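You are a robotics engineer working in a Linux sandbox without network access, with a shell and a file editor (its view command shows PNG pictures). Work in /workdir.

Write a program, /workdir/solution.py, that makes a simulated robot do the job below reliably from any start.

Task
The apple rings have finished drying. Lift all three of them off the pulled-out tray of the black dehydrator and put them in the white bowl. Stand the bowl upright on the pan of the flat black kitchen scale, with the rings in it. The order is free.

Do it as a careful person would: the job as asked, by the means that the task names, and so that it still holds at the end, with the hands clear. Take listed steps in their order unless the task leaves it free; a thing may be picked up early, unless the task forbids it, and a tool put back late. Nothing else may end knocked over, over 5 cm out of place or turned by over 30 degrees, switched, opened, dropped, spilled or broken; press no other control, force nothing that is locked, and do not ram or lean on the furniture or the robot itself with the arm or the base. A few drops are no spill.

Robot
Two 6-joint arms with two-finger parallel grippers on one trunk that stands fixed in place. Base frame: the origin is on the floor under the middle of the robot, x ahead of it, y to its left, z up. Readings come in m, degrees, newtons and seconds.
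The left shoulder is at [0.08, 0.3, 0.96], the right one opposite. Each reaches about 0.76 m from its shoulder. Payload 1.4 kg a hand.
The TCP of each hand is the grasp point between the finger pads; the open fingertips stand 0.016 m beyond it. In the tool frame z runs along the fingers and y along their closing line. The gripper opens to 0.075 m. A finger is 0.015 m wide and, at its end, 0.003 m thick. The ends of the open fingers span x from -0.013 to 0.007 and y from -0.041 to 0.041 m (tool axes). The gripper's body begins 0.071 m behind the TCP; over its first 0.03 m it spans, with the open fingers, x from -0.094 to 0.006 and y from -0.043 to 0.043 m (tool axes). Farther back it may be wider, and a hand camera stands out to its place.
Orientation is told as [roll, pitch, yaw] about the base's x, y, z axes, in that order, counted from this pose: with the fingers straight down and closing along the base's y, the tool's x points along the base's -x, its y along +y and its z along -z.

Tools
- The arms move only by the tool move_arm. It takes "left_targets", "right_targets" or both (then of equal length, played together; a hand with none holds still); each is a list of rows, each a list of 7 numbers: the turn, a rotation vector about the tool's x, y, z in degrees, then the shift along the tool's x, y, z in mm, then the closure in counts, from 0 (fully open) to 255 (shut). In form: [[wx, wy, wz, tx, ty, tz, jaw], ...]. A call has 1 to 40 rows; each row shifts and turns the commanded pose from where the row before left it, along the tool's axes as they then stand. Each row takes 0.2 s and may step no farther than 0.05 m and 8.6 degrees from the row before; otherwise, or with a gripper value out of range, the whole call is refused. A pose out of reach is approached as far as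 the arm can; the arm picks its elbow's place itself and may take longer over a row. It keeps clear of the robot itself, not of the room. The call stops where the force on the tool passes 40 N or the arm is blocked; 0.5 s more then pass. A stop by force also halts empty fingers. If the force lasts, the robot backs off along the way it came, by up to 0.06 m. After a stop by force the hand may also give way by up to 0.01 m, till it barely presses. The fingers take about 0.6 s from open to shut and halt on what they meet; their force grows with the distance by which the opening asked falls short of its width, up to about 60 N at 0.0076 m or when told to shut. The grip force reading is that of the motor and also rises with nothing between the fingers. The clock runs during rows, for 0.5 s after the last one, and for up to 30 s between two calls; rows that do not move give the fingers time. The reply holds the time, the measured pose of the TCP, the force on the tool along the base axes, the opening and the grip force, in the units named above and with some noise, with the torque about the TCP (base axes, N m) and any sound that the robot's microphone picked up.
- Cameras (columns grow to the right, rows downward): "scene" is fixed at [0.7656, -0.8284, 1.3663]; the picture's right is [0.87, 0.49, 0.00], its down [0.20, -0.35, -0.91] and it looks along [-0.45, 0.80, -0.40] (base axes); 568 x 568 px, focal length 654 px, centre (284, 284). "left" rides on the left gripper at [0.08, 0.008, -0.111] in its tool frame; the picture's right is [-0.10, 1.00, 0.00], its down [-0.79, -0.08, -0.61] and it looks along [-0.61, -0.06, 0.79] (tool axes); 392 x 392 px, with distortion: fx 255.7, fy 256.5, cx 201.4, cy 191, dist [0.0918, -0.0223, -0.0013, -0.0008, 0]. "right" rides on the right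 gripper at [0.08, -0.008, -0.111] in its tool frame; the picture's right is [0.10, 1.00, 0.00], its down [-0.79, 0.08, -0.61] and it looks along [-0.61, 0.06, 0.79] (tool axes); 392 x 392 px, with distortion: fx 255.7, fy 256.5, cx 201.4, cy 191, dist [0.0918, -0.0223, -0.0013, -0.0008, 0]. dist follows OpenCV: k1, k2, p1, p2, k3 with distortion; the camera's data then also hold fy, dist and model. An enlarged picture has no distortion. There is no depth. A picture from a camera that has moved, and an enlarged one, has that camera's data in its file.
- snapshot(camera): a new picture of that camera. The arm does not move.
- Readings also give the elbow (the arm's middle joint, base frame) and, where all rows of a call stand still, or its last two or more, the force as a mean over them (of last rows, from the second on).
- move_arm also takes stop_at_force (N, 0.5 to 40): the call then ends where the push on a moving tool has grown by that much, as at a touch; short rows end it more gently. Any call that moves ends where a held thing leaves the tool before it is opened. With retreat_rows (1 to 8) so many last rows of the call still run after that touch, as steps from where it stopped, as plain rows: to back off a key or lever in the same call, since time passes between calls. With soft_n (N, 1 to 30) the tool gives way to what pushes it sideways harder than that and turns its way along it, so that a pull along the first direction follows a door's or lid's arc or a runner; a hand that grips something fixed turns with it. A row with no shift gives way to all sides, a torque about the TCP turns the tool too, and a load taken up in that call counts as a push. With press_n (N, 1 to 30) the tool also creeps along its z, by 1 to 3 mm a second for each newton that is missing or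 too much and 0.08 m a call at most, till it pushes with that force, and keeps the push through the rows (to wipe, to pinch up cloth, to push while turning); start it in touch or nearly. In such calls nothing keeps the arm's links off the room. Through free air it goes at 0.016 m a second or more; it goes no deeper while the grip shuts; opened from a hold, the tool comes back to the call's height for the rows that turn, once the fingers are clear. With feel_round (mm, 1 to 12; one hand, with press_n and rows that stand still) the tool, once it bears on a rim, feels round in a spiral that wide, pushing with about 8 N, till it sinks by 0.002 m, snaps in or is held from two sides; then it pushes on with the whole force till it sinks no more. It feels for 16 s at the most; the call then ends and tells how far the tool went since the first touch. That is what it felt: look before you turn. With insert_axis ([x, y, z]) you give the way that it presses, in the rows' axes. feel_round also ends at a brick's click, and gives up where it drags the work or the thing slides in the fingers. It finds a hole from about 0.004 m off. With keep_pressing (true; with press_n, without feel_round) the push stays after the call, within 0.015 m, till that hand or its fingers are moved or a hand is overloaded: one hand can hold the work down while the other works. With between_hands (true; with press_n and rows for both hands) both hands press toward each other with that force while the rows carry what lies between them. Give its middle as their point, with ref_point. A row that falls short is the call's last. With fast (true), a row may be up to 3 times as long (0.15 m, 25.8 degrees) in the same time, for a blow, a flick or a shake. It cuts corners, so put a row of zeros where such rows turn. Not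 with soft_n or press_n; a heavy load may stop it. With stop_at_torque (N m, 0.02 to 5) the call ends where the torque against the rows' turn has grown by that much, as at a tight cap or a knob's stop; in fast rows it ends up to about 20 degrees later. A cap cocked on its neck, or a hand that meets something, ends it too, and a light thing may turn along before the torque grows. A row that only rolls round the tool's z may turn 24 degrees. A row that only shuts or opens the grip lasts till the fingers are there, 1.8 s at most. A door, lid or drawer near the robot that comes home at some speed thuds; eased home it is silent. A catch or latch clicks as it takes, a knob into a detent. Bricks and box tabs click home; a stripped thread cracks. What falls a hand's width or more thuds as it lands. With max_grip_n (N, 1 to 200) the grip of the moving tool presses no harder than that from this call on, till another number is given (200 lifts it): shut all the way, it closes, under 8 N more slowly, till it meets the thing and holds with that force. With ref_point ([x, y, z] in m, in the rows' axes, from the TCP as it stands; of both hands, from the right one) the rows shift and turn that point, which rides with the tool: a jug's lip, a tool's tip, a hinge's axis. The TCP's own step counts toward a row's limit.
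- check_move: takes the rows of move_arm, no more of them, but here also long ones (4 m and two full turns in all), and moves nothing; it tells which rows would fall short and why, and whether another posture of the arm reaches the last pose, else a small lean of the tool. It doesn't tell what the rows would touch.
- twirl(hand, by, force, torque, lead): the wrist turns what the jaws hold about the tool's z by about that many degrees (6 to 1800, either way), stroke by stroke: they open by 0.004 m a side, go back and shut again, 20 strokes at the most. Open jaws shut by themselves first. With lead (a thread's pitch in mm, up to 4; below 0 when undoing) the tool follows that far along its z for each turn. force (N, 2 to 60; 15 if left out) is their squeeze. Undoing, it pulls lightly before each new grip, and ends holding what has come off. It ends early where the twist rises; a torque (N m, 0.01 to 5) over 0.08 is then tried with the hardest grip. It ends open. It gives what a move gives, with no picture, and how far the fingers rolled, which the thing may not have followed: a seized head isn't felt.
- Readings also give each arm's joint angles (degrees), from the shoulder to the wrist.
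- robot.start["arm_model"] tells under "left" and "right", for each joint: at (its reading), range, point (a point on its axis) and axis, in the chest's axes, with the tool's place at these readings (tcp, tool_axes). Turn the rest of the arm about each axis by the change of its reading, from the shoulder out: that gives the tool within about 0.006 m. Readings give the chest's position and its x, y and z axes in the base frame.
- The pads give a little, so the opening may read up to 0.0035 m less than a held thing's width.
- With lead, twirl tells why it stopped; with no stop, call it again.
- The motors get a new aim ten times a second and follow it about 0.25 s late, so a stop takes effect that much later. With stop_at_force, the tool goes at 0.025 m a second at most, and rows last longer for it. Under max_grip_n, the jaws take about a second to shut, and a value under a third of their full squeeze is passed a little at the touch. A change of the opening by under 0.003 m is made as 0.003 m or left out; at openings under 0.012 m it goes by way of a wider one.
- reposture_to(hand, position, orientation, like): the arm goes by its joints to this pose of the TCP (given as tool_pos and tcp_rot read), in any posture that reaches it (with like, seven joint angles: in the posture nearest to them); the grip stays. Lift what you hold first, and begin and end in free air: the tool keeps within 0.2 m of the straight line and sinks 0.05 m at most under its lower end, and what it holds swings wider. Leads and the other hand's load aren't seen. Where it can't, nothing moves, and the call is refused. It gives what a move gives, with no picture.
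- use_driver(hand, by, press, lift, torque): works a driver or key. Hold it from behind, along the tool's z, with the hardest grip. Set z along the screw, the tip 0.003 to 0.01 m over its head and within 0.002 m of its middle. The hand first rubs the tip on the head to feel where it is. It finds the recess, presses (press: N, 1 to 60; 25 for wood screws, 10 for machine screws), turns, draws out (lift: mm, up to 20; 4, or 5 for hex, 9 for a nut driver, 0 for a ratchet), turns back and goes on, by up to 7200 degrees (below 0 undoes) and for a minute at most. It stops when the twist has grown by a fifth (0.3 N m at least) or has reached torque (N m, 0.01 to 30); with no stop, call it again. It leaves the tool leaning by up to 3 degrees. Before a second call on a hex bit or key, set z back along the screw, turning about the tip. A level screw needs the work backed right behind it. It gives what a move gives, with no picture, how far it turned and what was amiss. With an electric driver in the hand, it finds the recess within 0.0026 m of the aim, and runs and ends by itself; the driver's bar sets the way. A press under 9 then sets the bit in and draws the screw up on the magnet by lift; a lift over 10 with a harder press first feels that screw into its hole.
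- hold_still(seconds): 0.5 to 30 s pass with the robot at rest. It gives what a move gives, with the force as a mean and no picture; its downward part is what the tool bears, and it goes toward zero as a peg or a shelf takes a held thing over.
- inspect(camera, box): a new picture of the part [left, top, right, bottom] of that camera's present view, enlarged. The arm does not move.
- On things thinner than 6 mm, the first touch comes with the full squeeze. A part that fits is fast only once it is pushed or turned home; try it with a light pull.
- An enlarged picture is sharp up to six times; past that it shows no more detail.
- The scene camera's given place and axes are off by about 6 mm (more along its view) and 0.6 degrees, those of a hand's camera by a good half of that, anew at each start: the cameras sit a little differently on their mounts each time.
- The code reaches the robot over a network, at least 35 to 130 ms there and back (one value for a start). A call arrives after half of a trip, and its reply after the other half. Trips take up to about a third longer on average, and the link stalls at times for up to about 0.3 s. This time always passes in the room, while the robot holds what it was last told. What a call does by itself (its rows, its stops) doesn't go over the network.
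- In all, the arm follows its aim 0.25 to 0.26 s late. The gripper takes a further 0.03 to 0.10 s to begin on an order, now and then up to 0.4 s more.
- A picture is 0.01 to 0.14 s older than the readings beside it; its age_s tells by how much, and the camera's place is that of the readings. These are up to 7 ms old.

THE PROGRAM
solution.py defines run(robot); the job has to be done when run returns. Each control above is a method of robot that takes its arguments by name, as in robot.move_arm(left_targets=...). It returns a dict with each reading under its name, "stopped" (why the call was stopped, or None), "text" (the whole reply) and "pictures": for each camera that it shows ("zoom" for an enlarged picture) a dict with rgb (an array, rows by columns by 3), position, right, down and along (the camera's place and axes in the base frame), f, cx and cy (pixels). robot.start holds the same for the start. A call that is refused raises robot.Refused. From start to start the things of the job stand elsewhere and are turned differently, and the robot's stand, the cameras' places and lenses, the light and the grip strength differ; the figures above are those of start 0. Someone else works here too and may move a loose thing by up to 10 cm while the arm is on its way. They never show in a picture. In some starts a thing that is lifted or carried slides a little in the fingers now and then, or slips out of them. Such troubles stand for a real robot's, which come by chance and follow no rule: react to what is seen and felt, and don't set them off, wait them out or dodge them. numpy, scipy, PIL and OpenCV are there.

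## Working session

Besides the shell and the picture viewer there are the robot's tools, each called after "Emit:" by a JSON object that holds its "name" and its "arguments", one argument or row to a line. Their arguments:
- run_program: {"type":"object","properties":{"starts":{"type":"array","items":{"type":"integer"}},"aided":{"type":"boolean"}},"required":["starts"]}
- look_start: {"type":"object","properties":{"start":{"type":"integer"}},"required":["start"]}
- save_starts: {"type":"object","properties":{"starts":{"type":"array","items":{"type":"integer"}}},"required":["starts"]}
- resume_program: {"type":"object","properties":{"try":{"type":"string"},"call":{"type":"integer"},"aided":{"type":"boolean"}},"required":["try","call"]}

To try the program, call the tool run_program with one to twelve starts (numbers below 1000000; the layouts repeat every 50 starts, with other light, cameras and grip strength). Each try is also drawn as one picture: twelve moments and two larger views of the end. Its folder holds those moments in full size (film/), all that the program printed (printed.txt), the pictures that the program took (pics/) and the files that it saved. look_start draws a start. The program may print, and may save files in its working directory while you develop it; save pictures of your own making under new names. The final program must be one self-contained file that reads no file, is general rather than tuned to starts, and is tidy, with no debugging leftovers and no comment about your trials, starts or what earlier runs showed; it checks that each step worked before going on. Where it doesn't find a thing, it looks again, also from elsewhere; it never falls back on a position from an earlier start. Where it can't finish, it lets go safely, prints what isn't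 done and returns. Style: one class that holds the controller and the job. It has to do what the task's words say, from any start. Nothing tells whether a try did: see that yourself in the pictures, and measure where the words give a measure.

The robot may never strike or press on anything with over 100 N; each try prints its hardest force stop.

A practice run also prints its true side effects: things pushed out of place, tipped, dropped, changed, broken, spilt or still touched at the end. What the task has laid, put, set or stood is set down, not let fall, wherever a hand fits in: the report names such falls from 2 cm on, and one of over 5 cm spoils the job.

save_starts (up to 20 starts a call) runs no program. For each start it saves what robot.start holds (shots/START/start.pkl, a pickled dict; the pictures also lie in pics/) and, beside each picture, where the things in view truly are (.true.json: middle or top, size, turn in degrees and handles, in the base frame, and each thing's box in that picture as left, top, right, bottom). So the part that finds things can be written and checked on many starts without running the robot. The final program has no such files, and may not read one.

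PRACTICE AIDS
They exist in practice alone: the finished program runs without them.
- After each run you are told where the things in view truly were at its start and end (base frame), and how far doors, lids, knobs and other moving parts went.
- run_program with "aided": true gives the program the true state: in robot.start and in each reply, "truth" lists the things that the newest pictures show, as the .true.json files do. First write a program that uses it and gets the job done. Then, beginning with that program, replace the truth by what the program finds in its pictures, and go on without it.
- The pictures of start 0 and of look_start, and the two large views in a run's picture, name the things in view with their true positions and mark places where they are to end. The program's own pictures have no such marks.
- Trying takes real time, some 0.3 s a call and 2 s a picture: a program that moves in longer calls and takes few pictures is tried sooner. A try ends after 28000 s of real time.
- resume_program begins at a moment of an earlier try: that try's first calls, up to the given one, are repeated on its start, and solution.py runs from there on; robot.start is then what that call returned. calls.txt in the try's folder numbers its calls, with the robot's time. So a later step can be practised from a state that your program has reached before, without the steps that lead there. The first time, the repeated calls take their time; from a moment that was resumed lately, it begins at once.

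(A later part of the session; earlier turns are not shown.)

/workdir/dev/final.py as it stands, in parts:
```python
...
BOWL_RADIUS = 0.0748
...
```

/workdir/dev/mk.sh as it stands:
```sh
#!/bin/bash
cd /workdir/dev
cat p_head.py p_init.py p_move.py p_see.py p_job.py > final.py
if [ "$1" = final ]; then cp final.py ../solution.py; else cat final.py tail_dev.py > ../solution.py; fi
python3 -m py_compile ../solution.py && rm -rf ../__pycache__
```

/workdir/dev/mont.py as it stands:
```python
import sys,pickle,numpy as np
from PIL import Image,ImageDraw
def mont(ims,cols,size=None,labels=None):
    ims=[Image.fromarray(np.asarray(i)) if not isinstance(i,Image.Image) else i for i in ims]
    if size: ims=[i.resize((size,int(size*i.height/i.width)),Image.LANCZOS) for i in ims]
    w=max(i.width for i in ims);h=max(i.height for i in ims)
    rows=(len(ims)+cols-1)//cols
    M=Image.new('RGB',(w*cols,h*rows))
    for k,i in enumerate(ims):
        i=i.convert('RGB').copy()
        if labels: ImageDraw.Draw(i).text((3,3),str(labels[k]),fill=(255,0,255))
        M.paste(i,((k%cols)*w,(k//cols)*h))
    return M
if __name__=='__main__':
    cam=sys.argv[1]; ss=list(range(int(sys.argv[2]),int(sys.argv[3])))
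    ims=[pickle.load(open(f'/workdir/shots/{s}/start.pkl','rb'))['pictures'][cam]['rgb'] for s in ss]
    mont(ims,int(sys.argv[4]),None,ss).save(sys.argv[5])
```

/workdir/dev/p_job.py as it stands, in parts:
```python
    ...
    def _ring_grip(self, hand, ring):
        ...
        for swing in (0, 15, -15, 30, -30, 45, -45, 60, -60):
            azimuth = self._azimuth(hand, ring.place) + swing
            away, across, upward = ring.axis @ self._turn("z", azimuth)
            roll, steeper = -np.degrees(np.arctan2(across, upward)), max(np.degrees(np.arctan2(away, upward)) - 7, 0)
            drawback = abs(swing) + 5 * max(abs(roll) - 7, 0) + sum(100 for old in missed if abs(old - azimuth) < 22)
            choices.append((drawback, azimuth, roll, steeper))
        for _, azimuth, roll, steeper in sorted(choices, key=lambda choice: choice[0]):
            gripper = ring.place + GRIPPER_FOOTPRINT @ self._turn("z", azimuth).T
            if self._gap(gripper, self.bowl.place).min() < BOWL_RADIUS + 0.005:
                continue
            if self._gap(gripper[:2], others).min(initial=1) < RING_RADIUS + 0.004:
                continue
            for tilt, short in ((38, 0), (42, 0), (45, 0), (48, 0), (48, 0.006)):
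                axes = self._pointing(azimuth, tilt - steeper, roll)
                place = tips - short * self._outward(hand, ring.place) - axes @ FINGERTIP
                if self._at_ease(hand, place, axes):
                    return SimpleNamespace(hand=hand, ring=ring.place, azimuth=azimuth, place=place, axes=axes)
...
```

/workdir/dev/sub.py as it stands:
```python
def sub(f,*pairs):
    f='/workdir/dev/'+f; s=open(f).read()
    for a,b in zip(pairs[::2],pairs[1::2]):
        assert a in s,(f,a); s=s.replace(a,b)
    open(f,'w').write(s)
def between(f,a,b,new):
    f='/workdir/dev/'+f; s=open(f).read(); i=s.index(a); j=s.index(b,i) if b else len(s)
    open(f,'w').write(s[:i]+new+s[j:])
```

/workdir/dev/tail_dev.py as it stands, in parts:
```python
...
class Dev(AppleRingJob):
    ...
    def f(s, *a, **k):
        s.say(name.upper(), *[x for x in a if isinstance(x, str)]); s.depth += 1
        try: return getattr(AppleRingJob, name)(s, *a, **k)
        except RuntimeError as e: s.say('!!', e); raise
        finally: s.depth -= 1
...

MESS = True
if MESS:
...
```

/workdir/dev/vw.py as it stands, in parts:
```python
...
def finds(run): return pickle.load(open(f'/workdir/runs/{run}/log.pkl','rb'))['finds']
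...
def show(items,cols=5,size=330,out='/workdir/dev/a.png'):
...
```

Emit:
{"name": "run_program", "arguments": {
  "starts": [75,79,80,81,82,83],
  "aided": true
}}

```text
start 75: the program ran to its end; ended at 333 s after 205 calls; force stops 0; side effects: none; picture: runs/015_start75/film.png
truly, at the start (base frame, m): apple ring middle [0.59, 0.195, 0.931], turned -90.0 degrees; apple ring middle [0.59, 0.3, 0.931], turned -90.0 degrees; apple ring middle [0.575, 0.11, 0.931], turned -90.0 degrees; used dish middle [0.487, -0.104, 0.944], turned -1.0 degrees; kitchen scale pan top [0.598, -0.28, 0.928], turned -90.0 degrees; kitchen scale tare button middle [0.494, -0.335, 0.929], slid to -0.0 (shut 0.0, open 0.002); kitchen scale middle [0.58, -0.28, 0.919], turned -90.0 degrees; top left unit drawer middle [0.658, 0.43, 0.781], slid to 0.0 (shut 0.0, open 0.475); bottom drying tray middle [0.707, 0.2, 0.931], turned -180.0 degrees; right middle cupboard door middle [0.459, -0.495, 0.511], turned to 0.0 degrees (shut 0.0, open 108.0)
truly, at the end (base frame, m): apple ring middle [0.606, -0.282, 0.945], turned -136.0 degrees; used dish top [0.601, -0.28, 0.936], turned -36.0 degrees; apple ring middle [0.613, -0.282, 0.951], turned -154.0 degrees; apple ring middle [0.601, -0.279, 0.939], turned -150.0 degrees; used dish middle [0.601, -0.28, 0.962], turned -36.0 degrees; kitchen scale pan top [0.598, -0.28, 0.928], turned -90.0 degrees; kitchen scale tare button middle [0.494, -0.335, 0.929], slid to -0.0 (shut 0.0, open 0.002); kitchen scale middle [0.58, -0.28, 0.919], turned -90.0 degrees; bottom drying tray middle [0.707, 0.2, 0.931], turned 180.0 degrees
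truly, parts that move: kitchen scale tare button slides from 0 (shut) to 2 (open) mm: -0 at the start, -0 to -0 on the way, -0 at the end; top left unit drawer slides from 0 (shut) to 475 (open) mm: 0 at the start, 0 to 0 on the way, 0 at the end; right middle cupboard door turns from 0 (shut) to 108 (open) degrees: 0 at the start, 0 to 0 on the way, 0 at the end; dehydrator door turns from 0 (shut) to 192 (open) degrees: 192 at the start, 192 to 192 on the way, 192 at the end; left middle cupboard door turns from 0 (shut) to 108 (open) degrees: 0 at the start, 0 to 0 on the way, 0 at the end; second left unit drawer slides from 0 (shut) to 475 (open) mm: -0 at the start, -0 to -0 on the way, -0 at the end
Trying again, as DROPPED ring at 0.099.
Trying again, as DROPPED bowl at 0.111.
Trying again, as the fingers did not come down round the ring.
calls 205 pics 53 t 328.9 cal [True, True]

start 79: the program ran to its end; ended at 442 s after 245 calls; force stops 0; side effects: none; picture: runs/015_start79/film.png
truly, at the start (base frame, m): apple ring middle [0.59, 0.145, 0.931], turned -90.0 degrees; used dish top [0.486, -0.145, 0.918], turned -85.0 degrees; apple ring middle [0.59, 0.25, 0.931], turned -90.0 degrees; apple ring middle [0.575, 0.06, 0.931], turned -90.0 degrees; used dish middle [0.486, -0.145, 0.944], turned -85.0 degrees; kitchen scale pan top [0.598, -0.33, 0.928], turned -90.0 degrees; kitchen scale tare button middle [0.494, -0.385, 0.929], slid to -0.0 (shut 0.0, open 0.002); kitchen scale middle [0.58, -0.33, 0.919], turned -90.0 degrees; top left unit drawer middle [0.658, 0.38, 0.781], slid to 0.0 (shut 0.0, open 0.475); bottom drying tray middle [0.707, 0.15, 0.931], turned -180.0 degrees; second left unit drawer middle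 [0.658, 0.38, 0.637], slid to -0.0 (shut 0.0, open 0.475)
truly, at the end (base frame, m): apple ring middle [0.599, -0.333, 0.945], turned -154.0 degrees; used dish top [0.599, -0.338, 0.936], turned -115.0 degrees; apple ring middle [0.603, -0.338, 0.951], turned 40.0 degrees; apple ring middle [0.599, -0.336, 0.939], turned -148.0 degrees; used dish middle [0.599, -0.338, 0.962], turned -115.0 degrees; kitchen scale pan top [0.598, -0.33, 0.928], turned -90.0 degrees; kitchen scale tare button middle [0.494, -0.385, 0.929], slid to -0.0 (shut 0.0, open 0.002); kitchen scale middle [0.58, -0.33, 0.919], turned -90.0 degrees
truly, parts that move: kitchen scale tare button slides from 0 (shut) to 2 (open) mm: -0 at the start, -0 to -0 on the way, -0 at the end; top left unit drawer slides from 0 (shut) to 475 (open) mm: 0 at the start, 0 to 0 on the way, 0 at the end; second left unit drawer slides from 0 (shut) to 475 (open) mm: -0 at the start, -0 to -0 on the way, -0 at the end; dehydrator door turns from 0 (shut) to 192 (open) degrees: 192 at the start, 192 to 192 on the way, 192 at the end; left middle cupboard door turns from 0 (shut) to 108 (open) degrees: 0 at the start, 0 to 0 on the way, 0 at the end
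Trying again, as DROPPED ring at 0.099.
Trying again, as DROPPED bowl at 0.093.
calls 245 pics 71 t 438.2 cal [True, True]

start 80: the program ran to its end; ended at 971 s after 471 calls; force stops 0; side effects: none; picture: runs/015_start80/film.png
truly, at the start (base frame, m): apple ring middle [0.54, 0.245, 0.931], turned -90.0 degrees; apple ring middle [0.54, 0.35, 0.931], turned -90.0 degrees; apple ring middle [0.525, 0.16, 0.931], turned -90.0 degrees; used dish middle [0.55, -0.049, 0.944], turned -3.0 degrees; kitchen scale pan top [0.548, -0.23, 0.928], turned -90.0 degrees; kitchen scale tare button middle [0.444, -0.285, 0.929], slid to -0.0 (shut 0.0, open 0.002); kitchen scale middle [0.53, -0.23, 0.919], turned -90.0 degrees; bottom drying tray middle [0.657, 0.25, 0.931], turned -180.0 degrees; top left unit drawer middle [0.608, 0.48, 0.781], slid to 0.0 (shut 0.0, open 0.475); right middle cupboard door middle [0.409, -0.445, 0.511], turned to 0.0 degrees (shut 0.0, open 108.0); second left unit drawer middle [0.608, 0.48, 0.637], slid to -0.0 (shut 0.0, open 0.475)
truly, at the end (base frame, m): apple ring middle [0.557, -0.225, 0.945], turned -134.0 degrees; used dish top [0.557, -0.231, 0.936], turned -27.0 degrees; apple ring middle [0.52, 0.052, 0.913], turned -115.0 degrees; apple ring middle [0.558, -0.229, 0.939], turned -135.0 degrees; used dish middle [0.557, -0.231, 0.962], turned -27.0 degrees; kitchen scale pan top [0.548, -0.23, 0.928], turned -90.0 degrees; kitchen scale tare button middle [0.444, -0.285, 0.929], slid to -0.0 (shut 0.0, open 0.002); kitchen scale middle [0.53, -0.23, 0.919], turned -90.0 degrees; bottom drying tray middle [0.656, 0.251, 0.931], turned 180.0 degrees; dehydrator door middle [0.697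, 0.25, 1.243], turned to 192.0 degrees (shut 0.0, open 192.0)
truly, parts that move: kitchen scale tare button slides from 0 (shut) to 2 (open) mm: -0 at the start, -0 to -0 on the way, -0 at the end; top left unit drawer slides from 0 (shut) to 475 (open) mm: 0 at the start, 0 to 0 on the way, 0 at the end; right middle cupboard door turns from 0 (shut) to 108 (open) degrees: 0 at the start, 0 to 0 on the way, 0 at the end; second left unit drawer slides from 0 (shut) to 475 (open) mm: -0 at the start, -0 to -0 on the way, -0 at the end; dehydrator door turns from 0 (shut) to 192 (open) degrees: 192 at the start, 192 to 192 on the way, 192 at the end
Trying again, as DROPPED ring at 0.106.
Trying again, as a ring is not where it was seen.
Trying again, as a ring is not where it was seen.
Trying again, as the fingers did not come down round the ring.
Trying again, as a ring is not where it was seen.
Trying again, as a ring is not where it was seen.
Trying again, as DROPPED bowl at 0.110.
Trying again, as the fingers did not come down round the ring.
Trying again, as the ring is not between the fingers.
Trying again, as a ring is not where it was seen.
Trying again, as a ring is not where it was seen.
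Trying again, as a ring is not where it was seen.
Trying again, as a ring is not where it was seen.
Trying again, as a ring is not where it was seen.
Trying again, as a ring is not where it was seen.
Trying again, as a ring is not where it was seen.
Not done: 1 of the rings could not be put in the bowl.
calls 471 pics 171 t 971.1 cal [True, True]

start 81: the program ran to its end; ended at 324 s after 224 calls; force stops 0; side effects: none; picture: runs/015_start81/film.png
truly, at the start (base frame, m): apple ring middle [0.54, 0.195, 0.931], turned -90.0 degrees; apple ring middle [0.54, 0.3, 0.931], turned -90.0 degrees; apple ring middle [0.525, 0.11, 0.931], turned -90.0 degrees; used dish middle [0.532, -0.102, 0.944], turned -3.0 degrees; kitchen scale pan top [0.548, -0.28, 0.928], turned -90.0 degrees; kitchen scale tare button middle [0.444, -0.335, 0.929], slid to -0.0 (shut 0.0, open 0.002); kitchen scale middle [0.53, -0.28, 0.919], turned -90.0 degrees; top left unit drawer middle [0.608, 0.43, 0.781], slid to 0.0 (shut 0.0, open 0.475); bottom drying tray middle [0.657, 0.2, 0.931], turned -180.0 degrees; second left unit drawer middle [0.608, 0.43, 0.637], slid to -0.0 (shut 0.0, open 0.475); right middle cupboard door middle [0.409, -0.495, 0.511], turned to 0.0 degrees (shut 0.0, open 108.0)
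truly, at the end (base frame, m): apple ring middle [0.547, -0.277, 0.939], turned -154.0 degrees; apple ring middle [0.553, -0.267, 0.951], turned -159.0 degrees; apple ring middle [0.549, -0.274, 0.945], turned -150.0 degrees; used dish middle [0.546, -0.278, 0.962], turned -42.0 degrees; kitchen scale tare button middle [0.444, -0.335, 0.929], slid to -0.0 (shut 0.0, open 0.002); kitchen scale middle [0.53, -0.28, 0.919], turned -90.0 degrees; bottom drying tray middle [0.657, 0.2, 0.931], turned -180.0 degrees
truly, parts that move: kitchen scale tare button slides from 0 (shut) to 2 (open) mm: -0 at the start, -0 to -0 on the way, -0 at the end; top left unit drawer slides from 0 (shut) to 475 (open) mm: 0 at the start, 0 to 0 on the way, 0 at the end; second left unit drawer slides from 0 (shut) to 475 (open) mm: -0 at the start, -0 to -0 on the way, -0 at the end; right middle cupboard door turns from 0 (shut) to 108 (open) degrees: 0 at the start, 0 to 0 on the way, 0 at the end; dehydrator door turns from 0 (shut) to 192 (open) degrees: 192 at the start, 192 to 192 on the way, 192 at the end; left middle cupboard door turns from 0 (shut) to 108 (open) degrees: 0 at the start, 0 to 0 on the way, 0 at the end
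Trying again, as the left arm stopped: stopped in row 5 (left hand): the held thing left the tool; the commanded pose is now the measured one.
Trying again, as the left arm stopped: stopped in row 6 (left hand): the held thing left the tool; the commanded pose is now the measured one.
Trying again, as DROPPED bowl at 0.105.
calls 224 pics 62 t 323.3 cal [True, True]

start 82: the program ran to its end; ended at 242 s after 178 calls; force stops 0; side effects: none; picture: runs/015_start82/film.png
truly, at the start (base frame, m): apple ring middle [0.49, 0.145, 0.931], turned -90.0 degrees; apple ring middle [0.49, 0.25, 0.931], turned -90.0 degrees; apple ring middle [0.475, 0.06, 0.931], turned -90.0 degrees; used dish middle [0.425, -0.144, 0.944], turned 86.0 degrees; kitchen scale pan top [0.498, -0.33, 0.928], turned -90.0 degrees; kitchen scale tare button middle [0.394, -0.385, 0.929], slid to -0.0 (shut 0.0, open 0.002); kitchen scale middle [0.48, -0.33, 0.919], turned -90.0 degrees; bottom drying tray middle [0.607, 0.15, 0.931], turned -180.0 degrees; top left unit drawer middle [0.558, 0.38, 0.781], slid to 0.0 (shut 0.0, open 0.475); cutting board middle [0.63, 0.525, 0.917], turned -87.0 degrees; dehydrator door middle [0.647, 0.15, 1.243], turned to 192.0 degrees (shut 0.0, open 192.0)
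truly, at the end (base frame, m): apple ring middle [0.502, -0.334, 0.939], turned -165.0 degrees; used dish top [0.501, -0.334, 0.936], turned 44.0 degrees; apple ring middle [0.51, -0.326, 0.951], turned -146.0 degrees; apple ring middle [0.505, -0.331, 0.945], turned -167.0 degrees; used dish middle [0.501, -0.334, 0.962], turned 44.0 degrees; kitchen scale tare button middle [0.394, -0.385, 0.929], slid to -0.0 (shut 0.0, open 0.002); kitchen scale middle [0.48, -0.33, 0.919], turned -90.0 degrees; bottom drying tray middle [0.607, 0.15, 0.931], turned 180.0 degrees; dehydrator door middle [0.647, 0.15, 1.243], turned to 192.0 degrees (shut 0.0, open 192.0); cutting board middle [0.63, 0.525, 0.917], turned -87.0 degrees
truly, parts that move: kitchen scale tare button slides from 0 (shut) to 2 (open) mm: -0 at the start, -0 to -0 on the way, -0 at the end; top left unit drawer slides from 0 (shut) to 475 (open) mm: 0 at the start, 0 to 0 on the way, 0 at the end; dehydrator door turns from 0 (shut) to 192 (open) degrees: 192 at the start, 192 to 192 on the way, 192 at the end; left middle cupboard door turns from 0 (shut) to 108 (open) degrees: 0 at the start, 0 to 0 on the way, 0 at the end; second left unit drawer slides from 0 (shut) to 475 (open) mm: -0 at the start, -0 to -0 on the way, -0 at the end
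Trying again, as the left arm stopped: stopped in row 6 (left hand): the held thing left the tool; the commanded pose is now the measured one.
Trying again, as DROPPED bowl at 0.107.
calls 178 pics 47 t 241.7 cal [True, True]

start 83: the program ran to its end; ended at 640 s after 332 calls; force stops 0; side effects: apple ring was let fall 5 cm into its place; picture: runs/015_start83/film.png
truly, at the start (base frame, m): apple ring middle [0.54, 0.195, 0.931], turned -90.0 degrees; apple ring middle [0.54, 0.3, 0.931], turned -90.0 degrees; apple ring middle [0.525, 0.11, 0.931], turned -90.0 degrees; used dish middle [0.525, -0.095, 0.944], turned -9.0 degrees; kitchen scale pan top [0.548, -0.28, 0.928], turned -90.0 degrees; kitchen scale tare button middle [0.444, -0.335, 0.929], slid to -0.0 (shut 0.0, open 0.002); kitchen scale middle [0.53, -0.28, 0.919], turned -90.0 degrees; top left unit drawer middle [0.608, 0.43, 0.781], slid to 0.0 (shut 0.0, open 0.475); bottom drying tray middle [0.657, 0.2, 0.931], turned -180.0 degrees; second left unit drawer middle [0.608, 0.43, 0.637], slid to -0.0 (shut 0.0, open 0.475); right middle cupboard door middle [0.409, -0.495, 0.511], turned to 0.0 degrees (shut 0.0, open 108.0)
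truly, at the end (base frame, m): apple ring middle [0.555, -0.283, 0.945], turned -161.0 degrees; apple ring middle [0.598, -0.253, 0.967], turned 138.0 degrees; used dish middle [0.558, -0.278, 0.962], turned -43.0 degrees; kitchen scale tare button middle [0.444, -0.337, 0.929], slid to -0.0 (shut 0.0, open 0.002); kitchen scale middle [0.53, -0.281, 0.919], turned -90.0 degrees; bottom drying tray middle [0.657, 0.2, 0.931], turned -180.0 degrees; top left unit drawer middle [0.608, 0.43, 0.781], slid to 0.0 (shut 0.0, open 0.475)
truly, parts that move: kitchen scale tare button slides from 0 (shut) to 2 (open) mm: -0 at the start, -0 to -0 on the way, -0 at the end; top left unit drawer slides from 0 (shut) to 475 (open) mm: 0 at the start, 0 to 0 on the way, 0 at the end; second left unit drawer slides from 0 (shut) to 475 (open) mm: -0 at the start, -0 to -0 on the way, -0 at the end; right middle cupboard door turns from 0 (shut) to 108 (open) degrees: 0 at the start, 0 to 0 on the way, 0 at the end; dehydrator door turns from 0 (shut) to 192 (open) degrees: 192 at the start, 192 to 192 on the way, 192 at the end; left middle cupboard door turns from 0 (shut) to 108 (open) degrees: 0 at the start, 0 to 0 on the way, 0 at the end; dehydrator timer dial turns from 0 (shut) to 270 (open) degrees: 0 at the start, 0 to 0 on the way, 0 at the end
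Trying again, as the left arm stopped: stopped in row 5 (left hand): the held thing left the tool; the commanded pose is now the measured one.
Trying again, as the left arm stopped: stopped in row 5 (left hand): the held thing left the tool; the commanded pose is now the measured one.
Trying again, as the left arm stopped: stopped in row 2 (left hand): the held thing left the tool; the commanded pose is now the measured one.
Trying again, as DROPPED ring at 0.083.
Trying again, as DROPPED bowl at 0.113.
Not sure: no ring lies about, but only 2 were seen to go into the bowl.
calls 332 pics 108 t 640.0 cal [True, True]
```

```bash
cd /workdir/dev && cat > grips.py <<'E'
import sys,re,glob
for run in sorted(sum([glob.glob(f'/workdir/runs/{a}_*') for a in sys.argv[1:]],[])):
    out=[];t0=None
    for l in open(run+'/trace.txt'):
        m=re.search(r't(\d+) +grip (\w) 0 -> w([\d.]+) F([\d.]+)',l)
        if m: out.append('%s%s/%s'%(m[2],m[3],m[4])); t0=int(m[1])
        m=re.search(r't(\d+) +!! the \w+ arm stopped: stopped in row (\d+)',l)
        if m and not out[-1].endswith(')'): out[-1]+='(SLIP +%ds)'%(int(m[1])-t0)
    print(run[-11:],' '.join(out))
E
python3 grips.py 009 013 014 015; grep -h "TEXT" ../runs/015_start8[123]/trace.txt | sed 's/left_wrist_torque[^|]*|//; s/| right_.*left hand/ .. /' | cut -c1-330
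```

```text
009_start52 r10.9/32.2 l58.5/4.5 l59.3/3.7 l64.0/4.7 r12.5/30.4
009_start54 r11.6/31.5 l58.6/4.7 l57.6/8.6 l63.8/3.5 r11.6/30.0
009_start55 r11.9/30.7 l58.9/3.2 l58.2/5.3(SLIP +5s) l63.7/4.2(SLIP +4s) l58.9/3.0 l58.2/6.0 r11.1/31.4
009_start56 l57.5/8.0 l59.1/3.5 l63.7/4.2 r11.7/32.0
009_start57 r11.8/31.4 l58.3/5.8 l58.3/5.9 l63.7/4.3 r12.2/31.6
009_start58 l58.6/6.3 l58.6/5.6 l57.8/5.5 r11.1/30.8
009_start59 r12.2/29.1 l56.4/2.8 l59.2/2.7 l63.6/3.5 r11.6/32.0
009_start61 r11.5/31.2(SLIP +7s) r12.5/31.0 l59.8/2.6 l58.6/5.7 l63.6/4.4 r11.5/30.8
009_start64 r11.5/31.1 l58.1/4.9 l58.1/5.0 l58.3/4.7 r11.0/28.5
009_start65 l58.5/6.1 l58.5/5.7 l58.5/5.6 r11.5/32.1
009_start66 l59.5/2.7 l57.1/14.8 l63.6/3.6 r10.8/32.2
009_start67 l58.3/5.7 l57.8/8.3 l63.7/3.7(SLIP +6s) l57.8/7.6 r11.9/31.5
013_start68 l59.8/2.5 l59.2/4.0 l63.7/4.0 l0.0/43.6 l57.7/8.6 r11.5/32.3 r11.5/32.2
013_start70 l58.3/5.5 l58.3/4.5 l58.3/4.8 r12.1/32.7 r12.1/28.1 r58.5/4.8
013_start72 r11.5/31.9(SLIP +6s) r12.3/31.3 l58.8/5.0 l57.4/8.9 l63.7/4.0 l59.5/2.8 r11.2/34.1 r11.2/27.8
013_start73 l57.6/8.4 l57.6/7.9 l59.6/3.4 r12.0/30.3
013_start74 l57.4/6.8 l57.3/7.6 l63.7/2.8 r11.7/32.1 r12.5/32.0
013_start75 l59.7/2.4 l59.5/3.9 l64.0/3.8 r10.7/28.0 r12.3/33.0
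014_start73 l58.4/5.1 l58.4/5.9 l58.4/7.3 r12.4/29.6 r11.6/30.6 r12.0/30.2
014_start74 l57.3/6.1 l58.2/4.9 l63.7/2.3 l57.4/7.3 r11.5/31.8 r11.0/34.2
014_start75 l59.5/3.3 l58.5/4.9 l57.8/9.4 r10.7/32.1
014_start76 l59.4/3.0 l58.2/5.4 l63.8/4.3 r12.0/32.6 r10.9/30.1
014_start77 l56.6/18.2(SLIP +4s) l59.3/2.7(SLIP +2s) l59.3/2.7(SLIP +14s) l57.8/8.3 r10.6/32.8
014_start78 r11.2/31.7 l58.5/5.6 l57.8/6.8 l58.6/6.3 l58.4/6.6 r11.1/33.6 r12.1/31.1
015_start75 l59.5/2.7 l58.5/5.1 l63.0/7.4 r11.2/30.4 r12.5/30.5 r58.5/5.4
015_start79 l58.6/4.4 l58.4/4.5 l64.0/3.3 r10.9/29.8 r11.1/28.9 r63.8/4.1
015_start80 l58.5/4.6 l59.2/3.5 l58.5/5.9 r11.6/32.7 r4.4/33.1 r0.3/0.1
015_start81 l58.3/4.2(SLIP +6s) l57.9/6.0 l57.3/7.7 r11.1/34.6 l63.7/4.2 l58.3/4.5 r12.4/29.2 r11.8/31.7
015_start82 l58.2/5.5 l58.2/5.0 l63.0/4.2 l64.0/4.5 r12.2/30.4 r12.2/29.4
015_start83 l59.7/3.0(SLIP +7s) l58.6/5.9(SLIP +5s) l58.6/5.8 r11.8/28.0 l57.8/18.4 l64.0/4.5(SLIP +4s) l59.4/3.3 r11.7/28.4 r12.1/28.1
      TEXT time: 49.6 | left_tool_pos: [0.5546, -0.0132, 1.0118] | left_tcp_rot: [-2.0, -43.5, -30.9] | left_wrist_force: [2.8, -1.7, 1.2] |  left_grip_width: 0.029 | left_gripper_force: 0.1 | left_joint angles: [31.9, 46.3, 0.0, 40.3, 49.8, 88.6, 0.7] | left_elbow: [0.2391, 0.188, 1.1419]  .. ): the held thing left the tool; th
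      TEXT time: 183.1 | left_tool_pos: [0.5344, 0.0988, 1.0304] | left_tcp_rot: [0.5, -40.4, -42.8] | left_wrist_force: [-1.8, 0.1, -1.8] |  left_grip_width: 0.063 | left_gripper_force: 0.1 | left_joint angles: [19.9, 30.4, 0.0, 60.5, 50.8, 75.8, -17.8] | left_elbow: [0.2048, 0.2481, 1.1878]  .. ): the held thing left the tool;
      TEXT time: 95.9 | left_tool_pos: [0.4869, 0.0667, 1.0229] | left_tcp_rot: [-2.0, -37.7, -42.1] | left_wrist_force: [1.6, -0.5, -0.7] |  left_grip_width: 0.0371 | left_gripper_force: 0.1 | left_joint angles: [25.8, 24.9, 0.0, 69.3, 49.7, 78.1, -13.1] | left_elbow: [0.178, 0.243, 1.1992]  .. ): the held thing left the tool; 
      TEXT time: 40.0 | left_tool_pos: [0.5101, 0.0027, 1.0325] | left_tcp_rot: [1.2, -44.9, -33.4] | left_wrist_force: [1.8, -1.3, -0.6] |  left_grip_width: 0.0311 | left_gripper_force: 0.1 | left_joint angles: [33.9, 30.3, 0.0, 63.0, 41.9, 91.6, 0.3] | left_elbow: [0.1872, 0.2149, 1.188]  .. ): the held thing left the tool; th
      TEXT time: 70.4 | left_tool_pos: [0.5359, 0.0697, 0.994] | left_tcp_rot: [0.2, -45.3, -25.6] | left_wrist_force: [0.1, -0.4, -0.3] |  left_grip_width: 0.0281 | left_gripper_force: 0.1 | left_joint angles: [26.0, 26.2, 0.0, 78.1, 30.4, 90.5, 0.3] | left_elbow: [0.1829, 0.24, 1.1971]  .. ): the held thing left the tool; the 
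      TEXT time: 211.4 | left_tool_pos: [0.5332, 0.2977, 0.9752] | left_tcp_rot: [-0.5, -41.1, 0.2] | left_wrist_force: [-1.0, 0.9, -2.4] |  left_grip_width: 0.0338 | left_gripper_force: 0.0 | left_joint angles: [0.1, 17.1, 0.0, 92.9, 28.9, 89.7, 0.2] | left_elbow: [0.1567, 0.3, 1.212]  .. ): the held thing left the tool; the co
```

```bash
cd /workdir/dev && grep -v ' go \|grip\|FIND . bowl' ../runs/015_start80/trace.txt | sed 's/  */ /g; s/\[ /[/g' | awk '$1>70 && $1<200' | grep -v CLEAR | cut -c1-130 | head -50
```

```text
76 t95 _LOOK_FOR_RINGS
77 t95 FIND s ring ('true', [0.55, -0.049, 0.927], 0) ('true', [0.507, 0.023, 0.913], 180) ('true', [0.549, -0.049, 0.921], 0)
79 t100 FIND l ring [496.6 24. 924.1] s0.72 tilt[0. -1.7] e[-10.4 1. 8.1]; ('true', [0.507, 0.023, 0.913], 180)
79 t100 _PICK_RING left
81 t102 FIND l ring [497.8 18.4 925.5] s0.76 tilt[0.7 -0.9] e[-9.2 -4.6 9.5]; ('true', [0.507, 0.023, 0.913], 180)
89 t108 FIND l ring [504.1 20.2 923.6] s0.72 tilt[-0.7 0.3] e[-2.9 -2.8 7.6]; ('true', [0.507, 0.023, 0.913], 180)
93 t112 FIND l ring ('true', [0.552, -0.049, 0.941], 39) ('true', [0.507, 0.023, 0.913], 180) ('true', [0.558, -0.054, 0.939], 39)
93 t112 !! a ring is not where it was seen
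95 t119 _LOOK_FOR_RINGS
96 t119 FIND s ring ('true', [0.574, -0.066, 0.927], 0) ('true', [0.507, 0.023, 0.913], 180) ('true', [0.571, -0.064, 0.921], 0)
98 t125 FIND l ring [496.3 18.1 927.2] s0.71 tilt[-0.2 0.3] e[-10.7 -4.9 11.2]; ('true', [0.507, 0.023, 0.913], 180)
98 t125 _PICK_RING left
100 t127 FIND l ring [498.8 15.7 923.2] s0.81 tilt[-0.5 -0.2] e[-8.2 -7.3 7.2]; ('true', [0.507, 0.023, 0.913], 180)
103 t130 FIND l ring [503.3 20.3 924.8] s0.73 tilt[0.6 0.5] e[-3.7 -2.7 8.8]; ('true', [0.507, 0.023, 0.913], 180)
108 t139 FIND l ring ('true', [0.574, -0.066, 0.927], 0) ('true', [0.507, 0.023, 0.913], 180) ('true', [0.571, -0.064, 0.921], 0)
108 t139 !! a ring is not where it was seen
110 t147 _LOOK_FOR_RINGS
111 t147 FIND s ring ('true', [0.574, -0.066, 0.927], 0) ('true', [0.507, 0.023, 0.913], 180) ('true', [0.571, -0.064, 0.921], 0)
113 t153 FIND l ring [496.7 18.3 925.1] s0.72 tilt[-0.4 -0.6] e[-10.3 -4.7 9.1]; ('true', [0.507, 0.023, 0.913], 180)
113 t153 _PICK_RING left
115 t155 FIND l ring [497.5 16. 923.3] s0.79 tilt[0.4 -0.2] e[-9.5 -7. 7.3]; ('true', [0.507, 0.023, 0.913], 180)
118 t158 FIND l ring [504. 20.2 924.5] s0.74 tilt[0.2 0.5] e[-3. -2.8 8.5]; ('true', [0.507, 0.023, 0.913], 180)
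121 t164 FIND l ring [503.9 22.4 924.5] s0.63 tilt[0.1 0.3] e[-3.1 -0.6 8.5]; ('true', [0.507, 0.023, 0.913], 180)
128 t170 !! the fingers did not come down round the ring
131 t175 _PICK_RING left
133 t177 FIND l ring [498.1 17.6 924.9] s0.84 tilt[-0. -0.6] e[-8.9 -5.4 8.9]; ('true', [0.507, 0.023, 0.913], 180)
136 t180 FIND l ring [502.2 18.8 925.3] s0.76 tilt[0.1 0.5] e[-4.8 -4.2 9.3]; ('true', [0.507, 0.023, 0.913], 180)
141 t189 FIND l ring ('true', [0.574, -0.066, 0.927], 0) ('true', [0.507, 0.023, 0.913], 180) ('true', [0.571, -0.064, 0.921], 0)
141 t189 !! a ring is not where it was seen
143 t196 _LOOK_FOR_RINGS
144 t196 FIND s ring ('true', [0.574, -0.066, 0.927], 0) ('true', [0.507, 0.023, 0.913], 180) ('true', [0.571, -0.064, 0.921], 0)
146 t202 FIND l ring [498.8 16.6 923.7] s0.77 tilt[-1.4 -0.9] e[-8.2 -6.4 7.7]; ('true', [0.507, 0.023, 0.913], 180)
146 t202 _PICK_RING left
148 t204 FIND l ring [497.1 15. 921.3] s0.90 tilt[0.4 0.2] e[-9.9 -8. 5.3]; ('true', [0.507, 0.023, 0.913], 180)
151 t207 FIND l ring [503.5 20.8 924.4] s0.76 tilt[0.9 0.5] e[-3.5 -2.2 8.4]; ('true', [0.507, 0.023, 0.913], 180)
154 t213 FIND l ring ('true', [0.574, -0.066, 0.927], 0) ('true', [0.507, 0.023, 0.913], 180) ('true', [0.571, -0.064, 0.921], 0)
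154 t213 !! a ring is not where it was seen
156 t220 _LOOK_FOR_RINGS
157 t220 FIND s ring ('true', [0.574, -0.066, 0.927], 0) ('true', [0.507, 0.023, 0.913], 180) ('true', [0.571, -0.064, 0.921], 0)
159 t226 FIND l ring [496.6 18.9 926.1] s0.76 tilt[0.1 -0.2] e[-10.4 -4.1 10.1]; ('true', [0.507, 0.023, 0.913], 180)
159 t226 _WEIGH_BOWL
161 t229 FIND s scale ('true', [0.53, -0.23, 0.919], 0)
163 t235 FIND r scale ('true', [0.53, -0.23, 0.919], 0)
165 t241 FIND r scale [535.1 -236.1 923.2] s0.77 tilt[1.1 1.4] e[5.1 -6.1 -4.8];
167 t247 _CARRY_BOWL
176 t260 HELD s0.60 foot [-4.9 54.6 75.4] tilt [-3.8 -1.3] ([0.577, -0.071, 0.946], 4)
181 t265 HELD s0.63 foot [-4.2 55.5 75.6] tilt [-1.9 -1.2] ([0.574, -0.069, 0.974], 1)
184 t269 !! DROPPED bowl at 0.110
184 t269 !! DROPPED bowl at 0.110
187 t273 _WEIGH_BOWL
```

```bash
cd /workdir/dev && grep -v 'FIND . bowl' ../runs/015_start80/trace.txt | sed 's/  */ /g; s/\[ /[/g' | awk '$1>222 && $1<300' | grep -v 'CLEAR\|grip . 75' | cut -c1-150 | head -48; python3 - <<'E'
import sys; sys.path.insert(0,'/workdir/dev')
from vw import *
ns=[f['n'] for f in finds('015_start80') if f['model']=='ring' and 222<f['n']<310 and f['view']['camera']=='right']
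show([('015_start80',[89,93]+ns[:8])])
E
```

```text
223 t337 FIND r ring [504. 22.2 922.1] s0.98 tilt[-1.8 -0.7] e[-3. -0.8 6.1]; ('true', [0.507, 0.023, 0.913], 180)
224 t340 go r [494.7 16.7 1035. ] tilt38 n1 err [-3.3 2.3 0.5] 0.8deg trail [3.9 0. -1.7] w75.1
228 t344 go r [494.7 16.7 980.4] tilt38 n4 err [-0.4 -0.1 1.9] 0.5deg trail [0.3 -1.2 4.5] w75.1
229 t344 FIND r ring [502.3 23.1 921.4] s0.98 tilt[0.7 -0.4] e[-4.7 0.1 5.4]; ('true', [0.507, 0.023, 0.913], 180)
231 t350 go r [497.7 18.7 954.3] tilt38 n2 err [-0.6 -0.5 -2.7] 0.3deg trail [0.8 -0.4 -6.3] w75.1
232 t350 FIND r ring [504.4 22.4 920.2] s0.97 tilt[0.5 -0.2] e[-2.6 -0.6 4.2]; ('true', [0.507, 0.023, 0.913], 180)
238 t358 go r [499.3 18.4 931.1] tilt38 n6 err [1. -0.3 12.8] 0.5deg trail [-3.1 -1. -21.8] w74.8
239 t358 !! the fingers did not come down round the ring
240 t360 go r [500.3 18.1 1035. ] tilt38 n1 err [-3.5 -3. -6.6] 1.9deg trail [0.4 2. -2.4] w75.1
241 t363 go r [300.1 -299.9 1055. ] tilt15 n1 err [2.2 1.7 -2.4] 0.9deg trail [-1.8 0.3 0. ] w75.1
241 t363 _PICK_RING right
242 t365 go r [445.7 -8.4 1041. ] tilt30 n1 err [-1.7 -1.3 1.2] 0.6deg trail [-0.1 1.5 -1.2] w75.1
243 t365 FIND r ring [502.6 19.9 920.4] s0.99 tilt[-1.2 0.4] e[-4.4 -3.1 4.4]; ('true', [0.507, 0.023, 0.913], 180)
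244 t369 go r [497.4 14.8 1035. ] tilt38 n1 err [-0.9 1.5 1.3] 0.3deg trail [0.8 0. -2.5] w75.1
246 t372 go r [497.4 14.8 979.3] tilt38 n2 err [1.2 -0.6 -3.6] 0.5deg trail [0.4 0.5 9.8] w75.1
247 t372 FIND r ring [501. 18.7 922.6] s0.98 tilt[1.7 1. ] e[-6. -4.3 6.6]; ('true', [0.507, 0.023, 0.913], 180)
249 t377 go r [499.8 13.6 954.7] tilt38 n2 err [-0. 0.6 2.7] 0.5deg trail [1.5 -0.6 -5.9] w75.1
250 t377 FIND r ring [502.8 19.5 921.9] s0.98 tilt[0.2 -0. ] e[-4.2 -3.5 5.9]; ('true', [0.507, 0.023, 0.913], 180)
256 t387 go r [500.2 13.4 931.8] tilt38 n6 err [0.5 -0.8 -1.6] 0.2deg trail [-0.4 1.1 2.5] w75.1
258 t392 grip r 0 -> w0.3 F0.1
258 t392 !! the ring is not between the fingers
260 t397 grip r 25 -> w25.2 F0.1
261 t399 go r [500.1 13.5 1035. ] tilt38 n1 err [-7.9 -4.8 5.2] 0.6deg trail [0.8 -0.2 -2.7] w25.2
263 t403 go r [300.1 -299.9 1055. ] tilt15 n1 err [2.4 1.8 -2.9] 0.3deg trail [-1.9 -1.7 0.2] w75.1
263 t403 _PICK_RING right
264 t405 go r [443.9 -11.1 1042.8] tilt30 n1 err [-2.6 -3.5 2.9] 0.7deg trail [0.6 1.8 -2.7] w75.1
265 t405 FIND r ring ('true', [0.557, -0.225, 0.945], 0) ('true', [0.52, 0.052, 0.913], 180) ('true', [0.558, -0.229, 0.939], 0)
265 t405 !! a ring is not where it was seen
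266 t412 go r [300.1 -299.9 1055. ] tilt15 n1 err [2.9 1.8 -1.3] 0.5deg trail [-2.3 -0. -1.4] w75.1
266 t412 _LOOK_FOR_RINGS
267 t412 FIND s ring [530.8 24.7 939.6] s0.66 tilt[0.8 0.7] e[10.8 -27.3 23.6]; ('true', [0.52, 0.052, 0.913], 180)
268 t415 go l [473.9 53.6 1052.9] tilt30 n1 err [-0.5 2.2 3.4] 1.0deg trail [-1. -2.4 -3.1] w75.1
269 t415 FIND l ring ('true', [0.557, -0.225, 0.945], 0) ('true', [0.52, 0.052, 0.913], 180) ('true', [0.558, -0.229, 0.939], 0)
270 t420 go l [463.9 107.7 1058. ] tilt25 n1 err [0.3 -4. -10.4] 1.9deg trail [-1.4 1.6 7.2] w75.1
271 t420 FIND l ring ('true', [0.557, -0.225, 0.945], 0) ('true', [0.52, 0.052, 0.913], 180) ('true', [0.558, -0.229, 0.939], 0)
272 t427 go l [507.3 296.4 1058. ] tilt25 n1 err [-0.3 2.1 11.7] 1.6deg trail [-1. -0.6 -4.5] w75.1
273 t427 FIND l ring ('true', [0.557, -0.225, 0.945], 0) ('true', [0.52, 0.052, 0.913], 180) ('true', [0.558, -0.229, 0.939], 0)
274 t434 go l [356.6 -34.8 1058. ] tilt25 n1 err [-0.9 1.3 -1.8] 1.2deg trail [-0.2 -1.9 -2.8] w75.1
275 t434 FIND l ring ('true', [0.557, -0.225, 0.945], 0) ('true', [0.52, 0.052, 0.913], 180) ('true', [0.558, -0.229, 0.939], 0)
276 t441 go l [481.7 449.6 1058. ] tilt25 n1 err [0.5 -2.8 -0.3] 1.3deg trail [-0.7 0.9 -2.5] w75.1
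277 t441 FIND l ring ('true', [0.557, -0.225, 0.945], 0) ('true', [0.52, 0.052, 0.913], 180) ('true', [0.558, -0.229, 0.939], 0)
278 t447 go l [376. 148.7 1065.2] tilt15 n1 err [-0.2 2.1 -0.4] 0.7deg trail [-0.5 -1.2 -2.1] w75.1
279 t447 FIND l ring ('true', [0.557, -0.225, 0.945], 0) ('true', [0.52, 0.052, 0.913], 180) ('true', [0.558, -0.229, 0.939], 0)
280 t453 go l [410.4 296.4 1065.2] tilt15 n1 err [-0.3 -2.8 -0.8] 0.3deg trail [-0.3 1.5 -1.4] w75.1
281 t453 FIND l ring ('true', [0.557, -0.225, 0.945], 0) ('true', [0.52, 0.052, 0.913], 180) ('true', [0.558, -0.229, 0.939], 0)
282 t460 go l [291.7 37.3 1065.2] tilt15 n1 err [-0.4 4. -1.7] 1.0deg trail [0.1 -2.5 0.3] w75.1
283 t460 FIND l ring ('true', [0.557, -0.225, 0.945], 0) ('true', [0.52, 0.052, 0.913], 180) ('true', [0.558, -0.229, 0.939], 0)
284 t465 go l [390.5 416.4 1065.2] tilt15 n1 err [1.6 -2.9 0.6] 1.2deg trail [-1.4 0.4 -0.3] w75.1
```

View /workdir/dev/a.png

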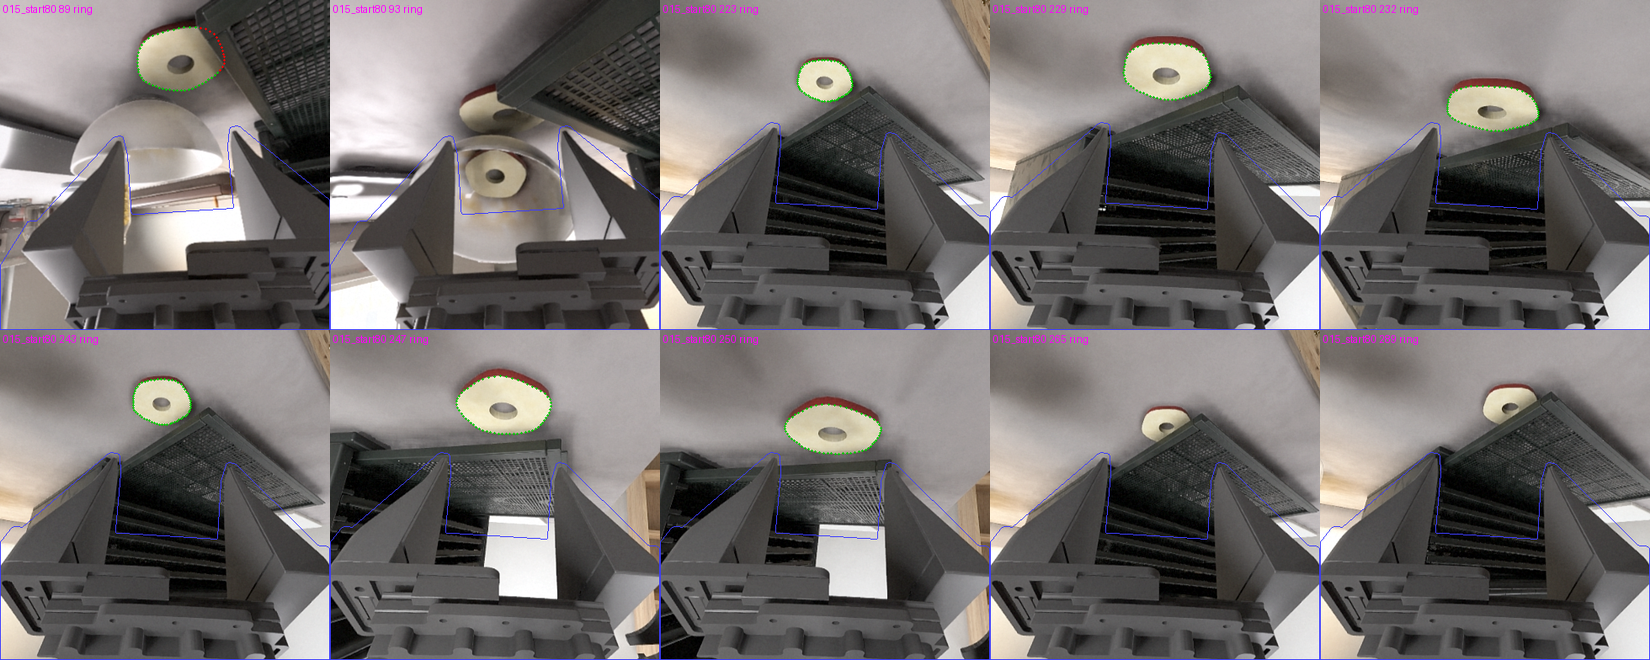

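```bash
cd /workdir/dev && python3 - <<'E'
from sub import *
sub('p_job.py','.min() < BOWL_RADIUS + 0.005:','.min() < BOWL_RADIUS + 0.016:')
sub('tail_dev.py','MESS = True','MESS = False')
E
./mk.sh
```

```text
(no output)
```

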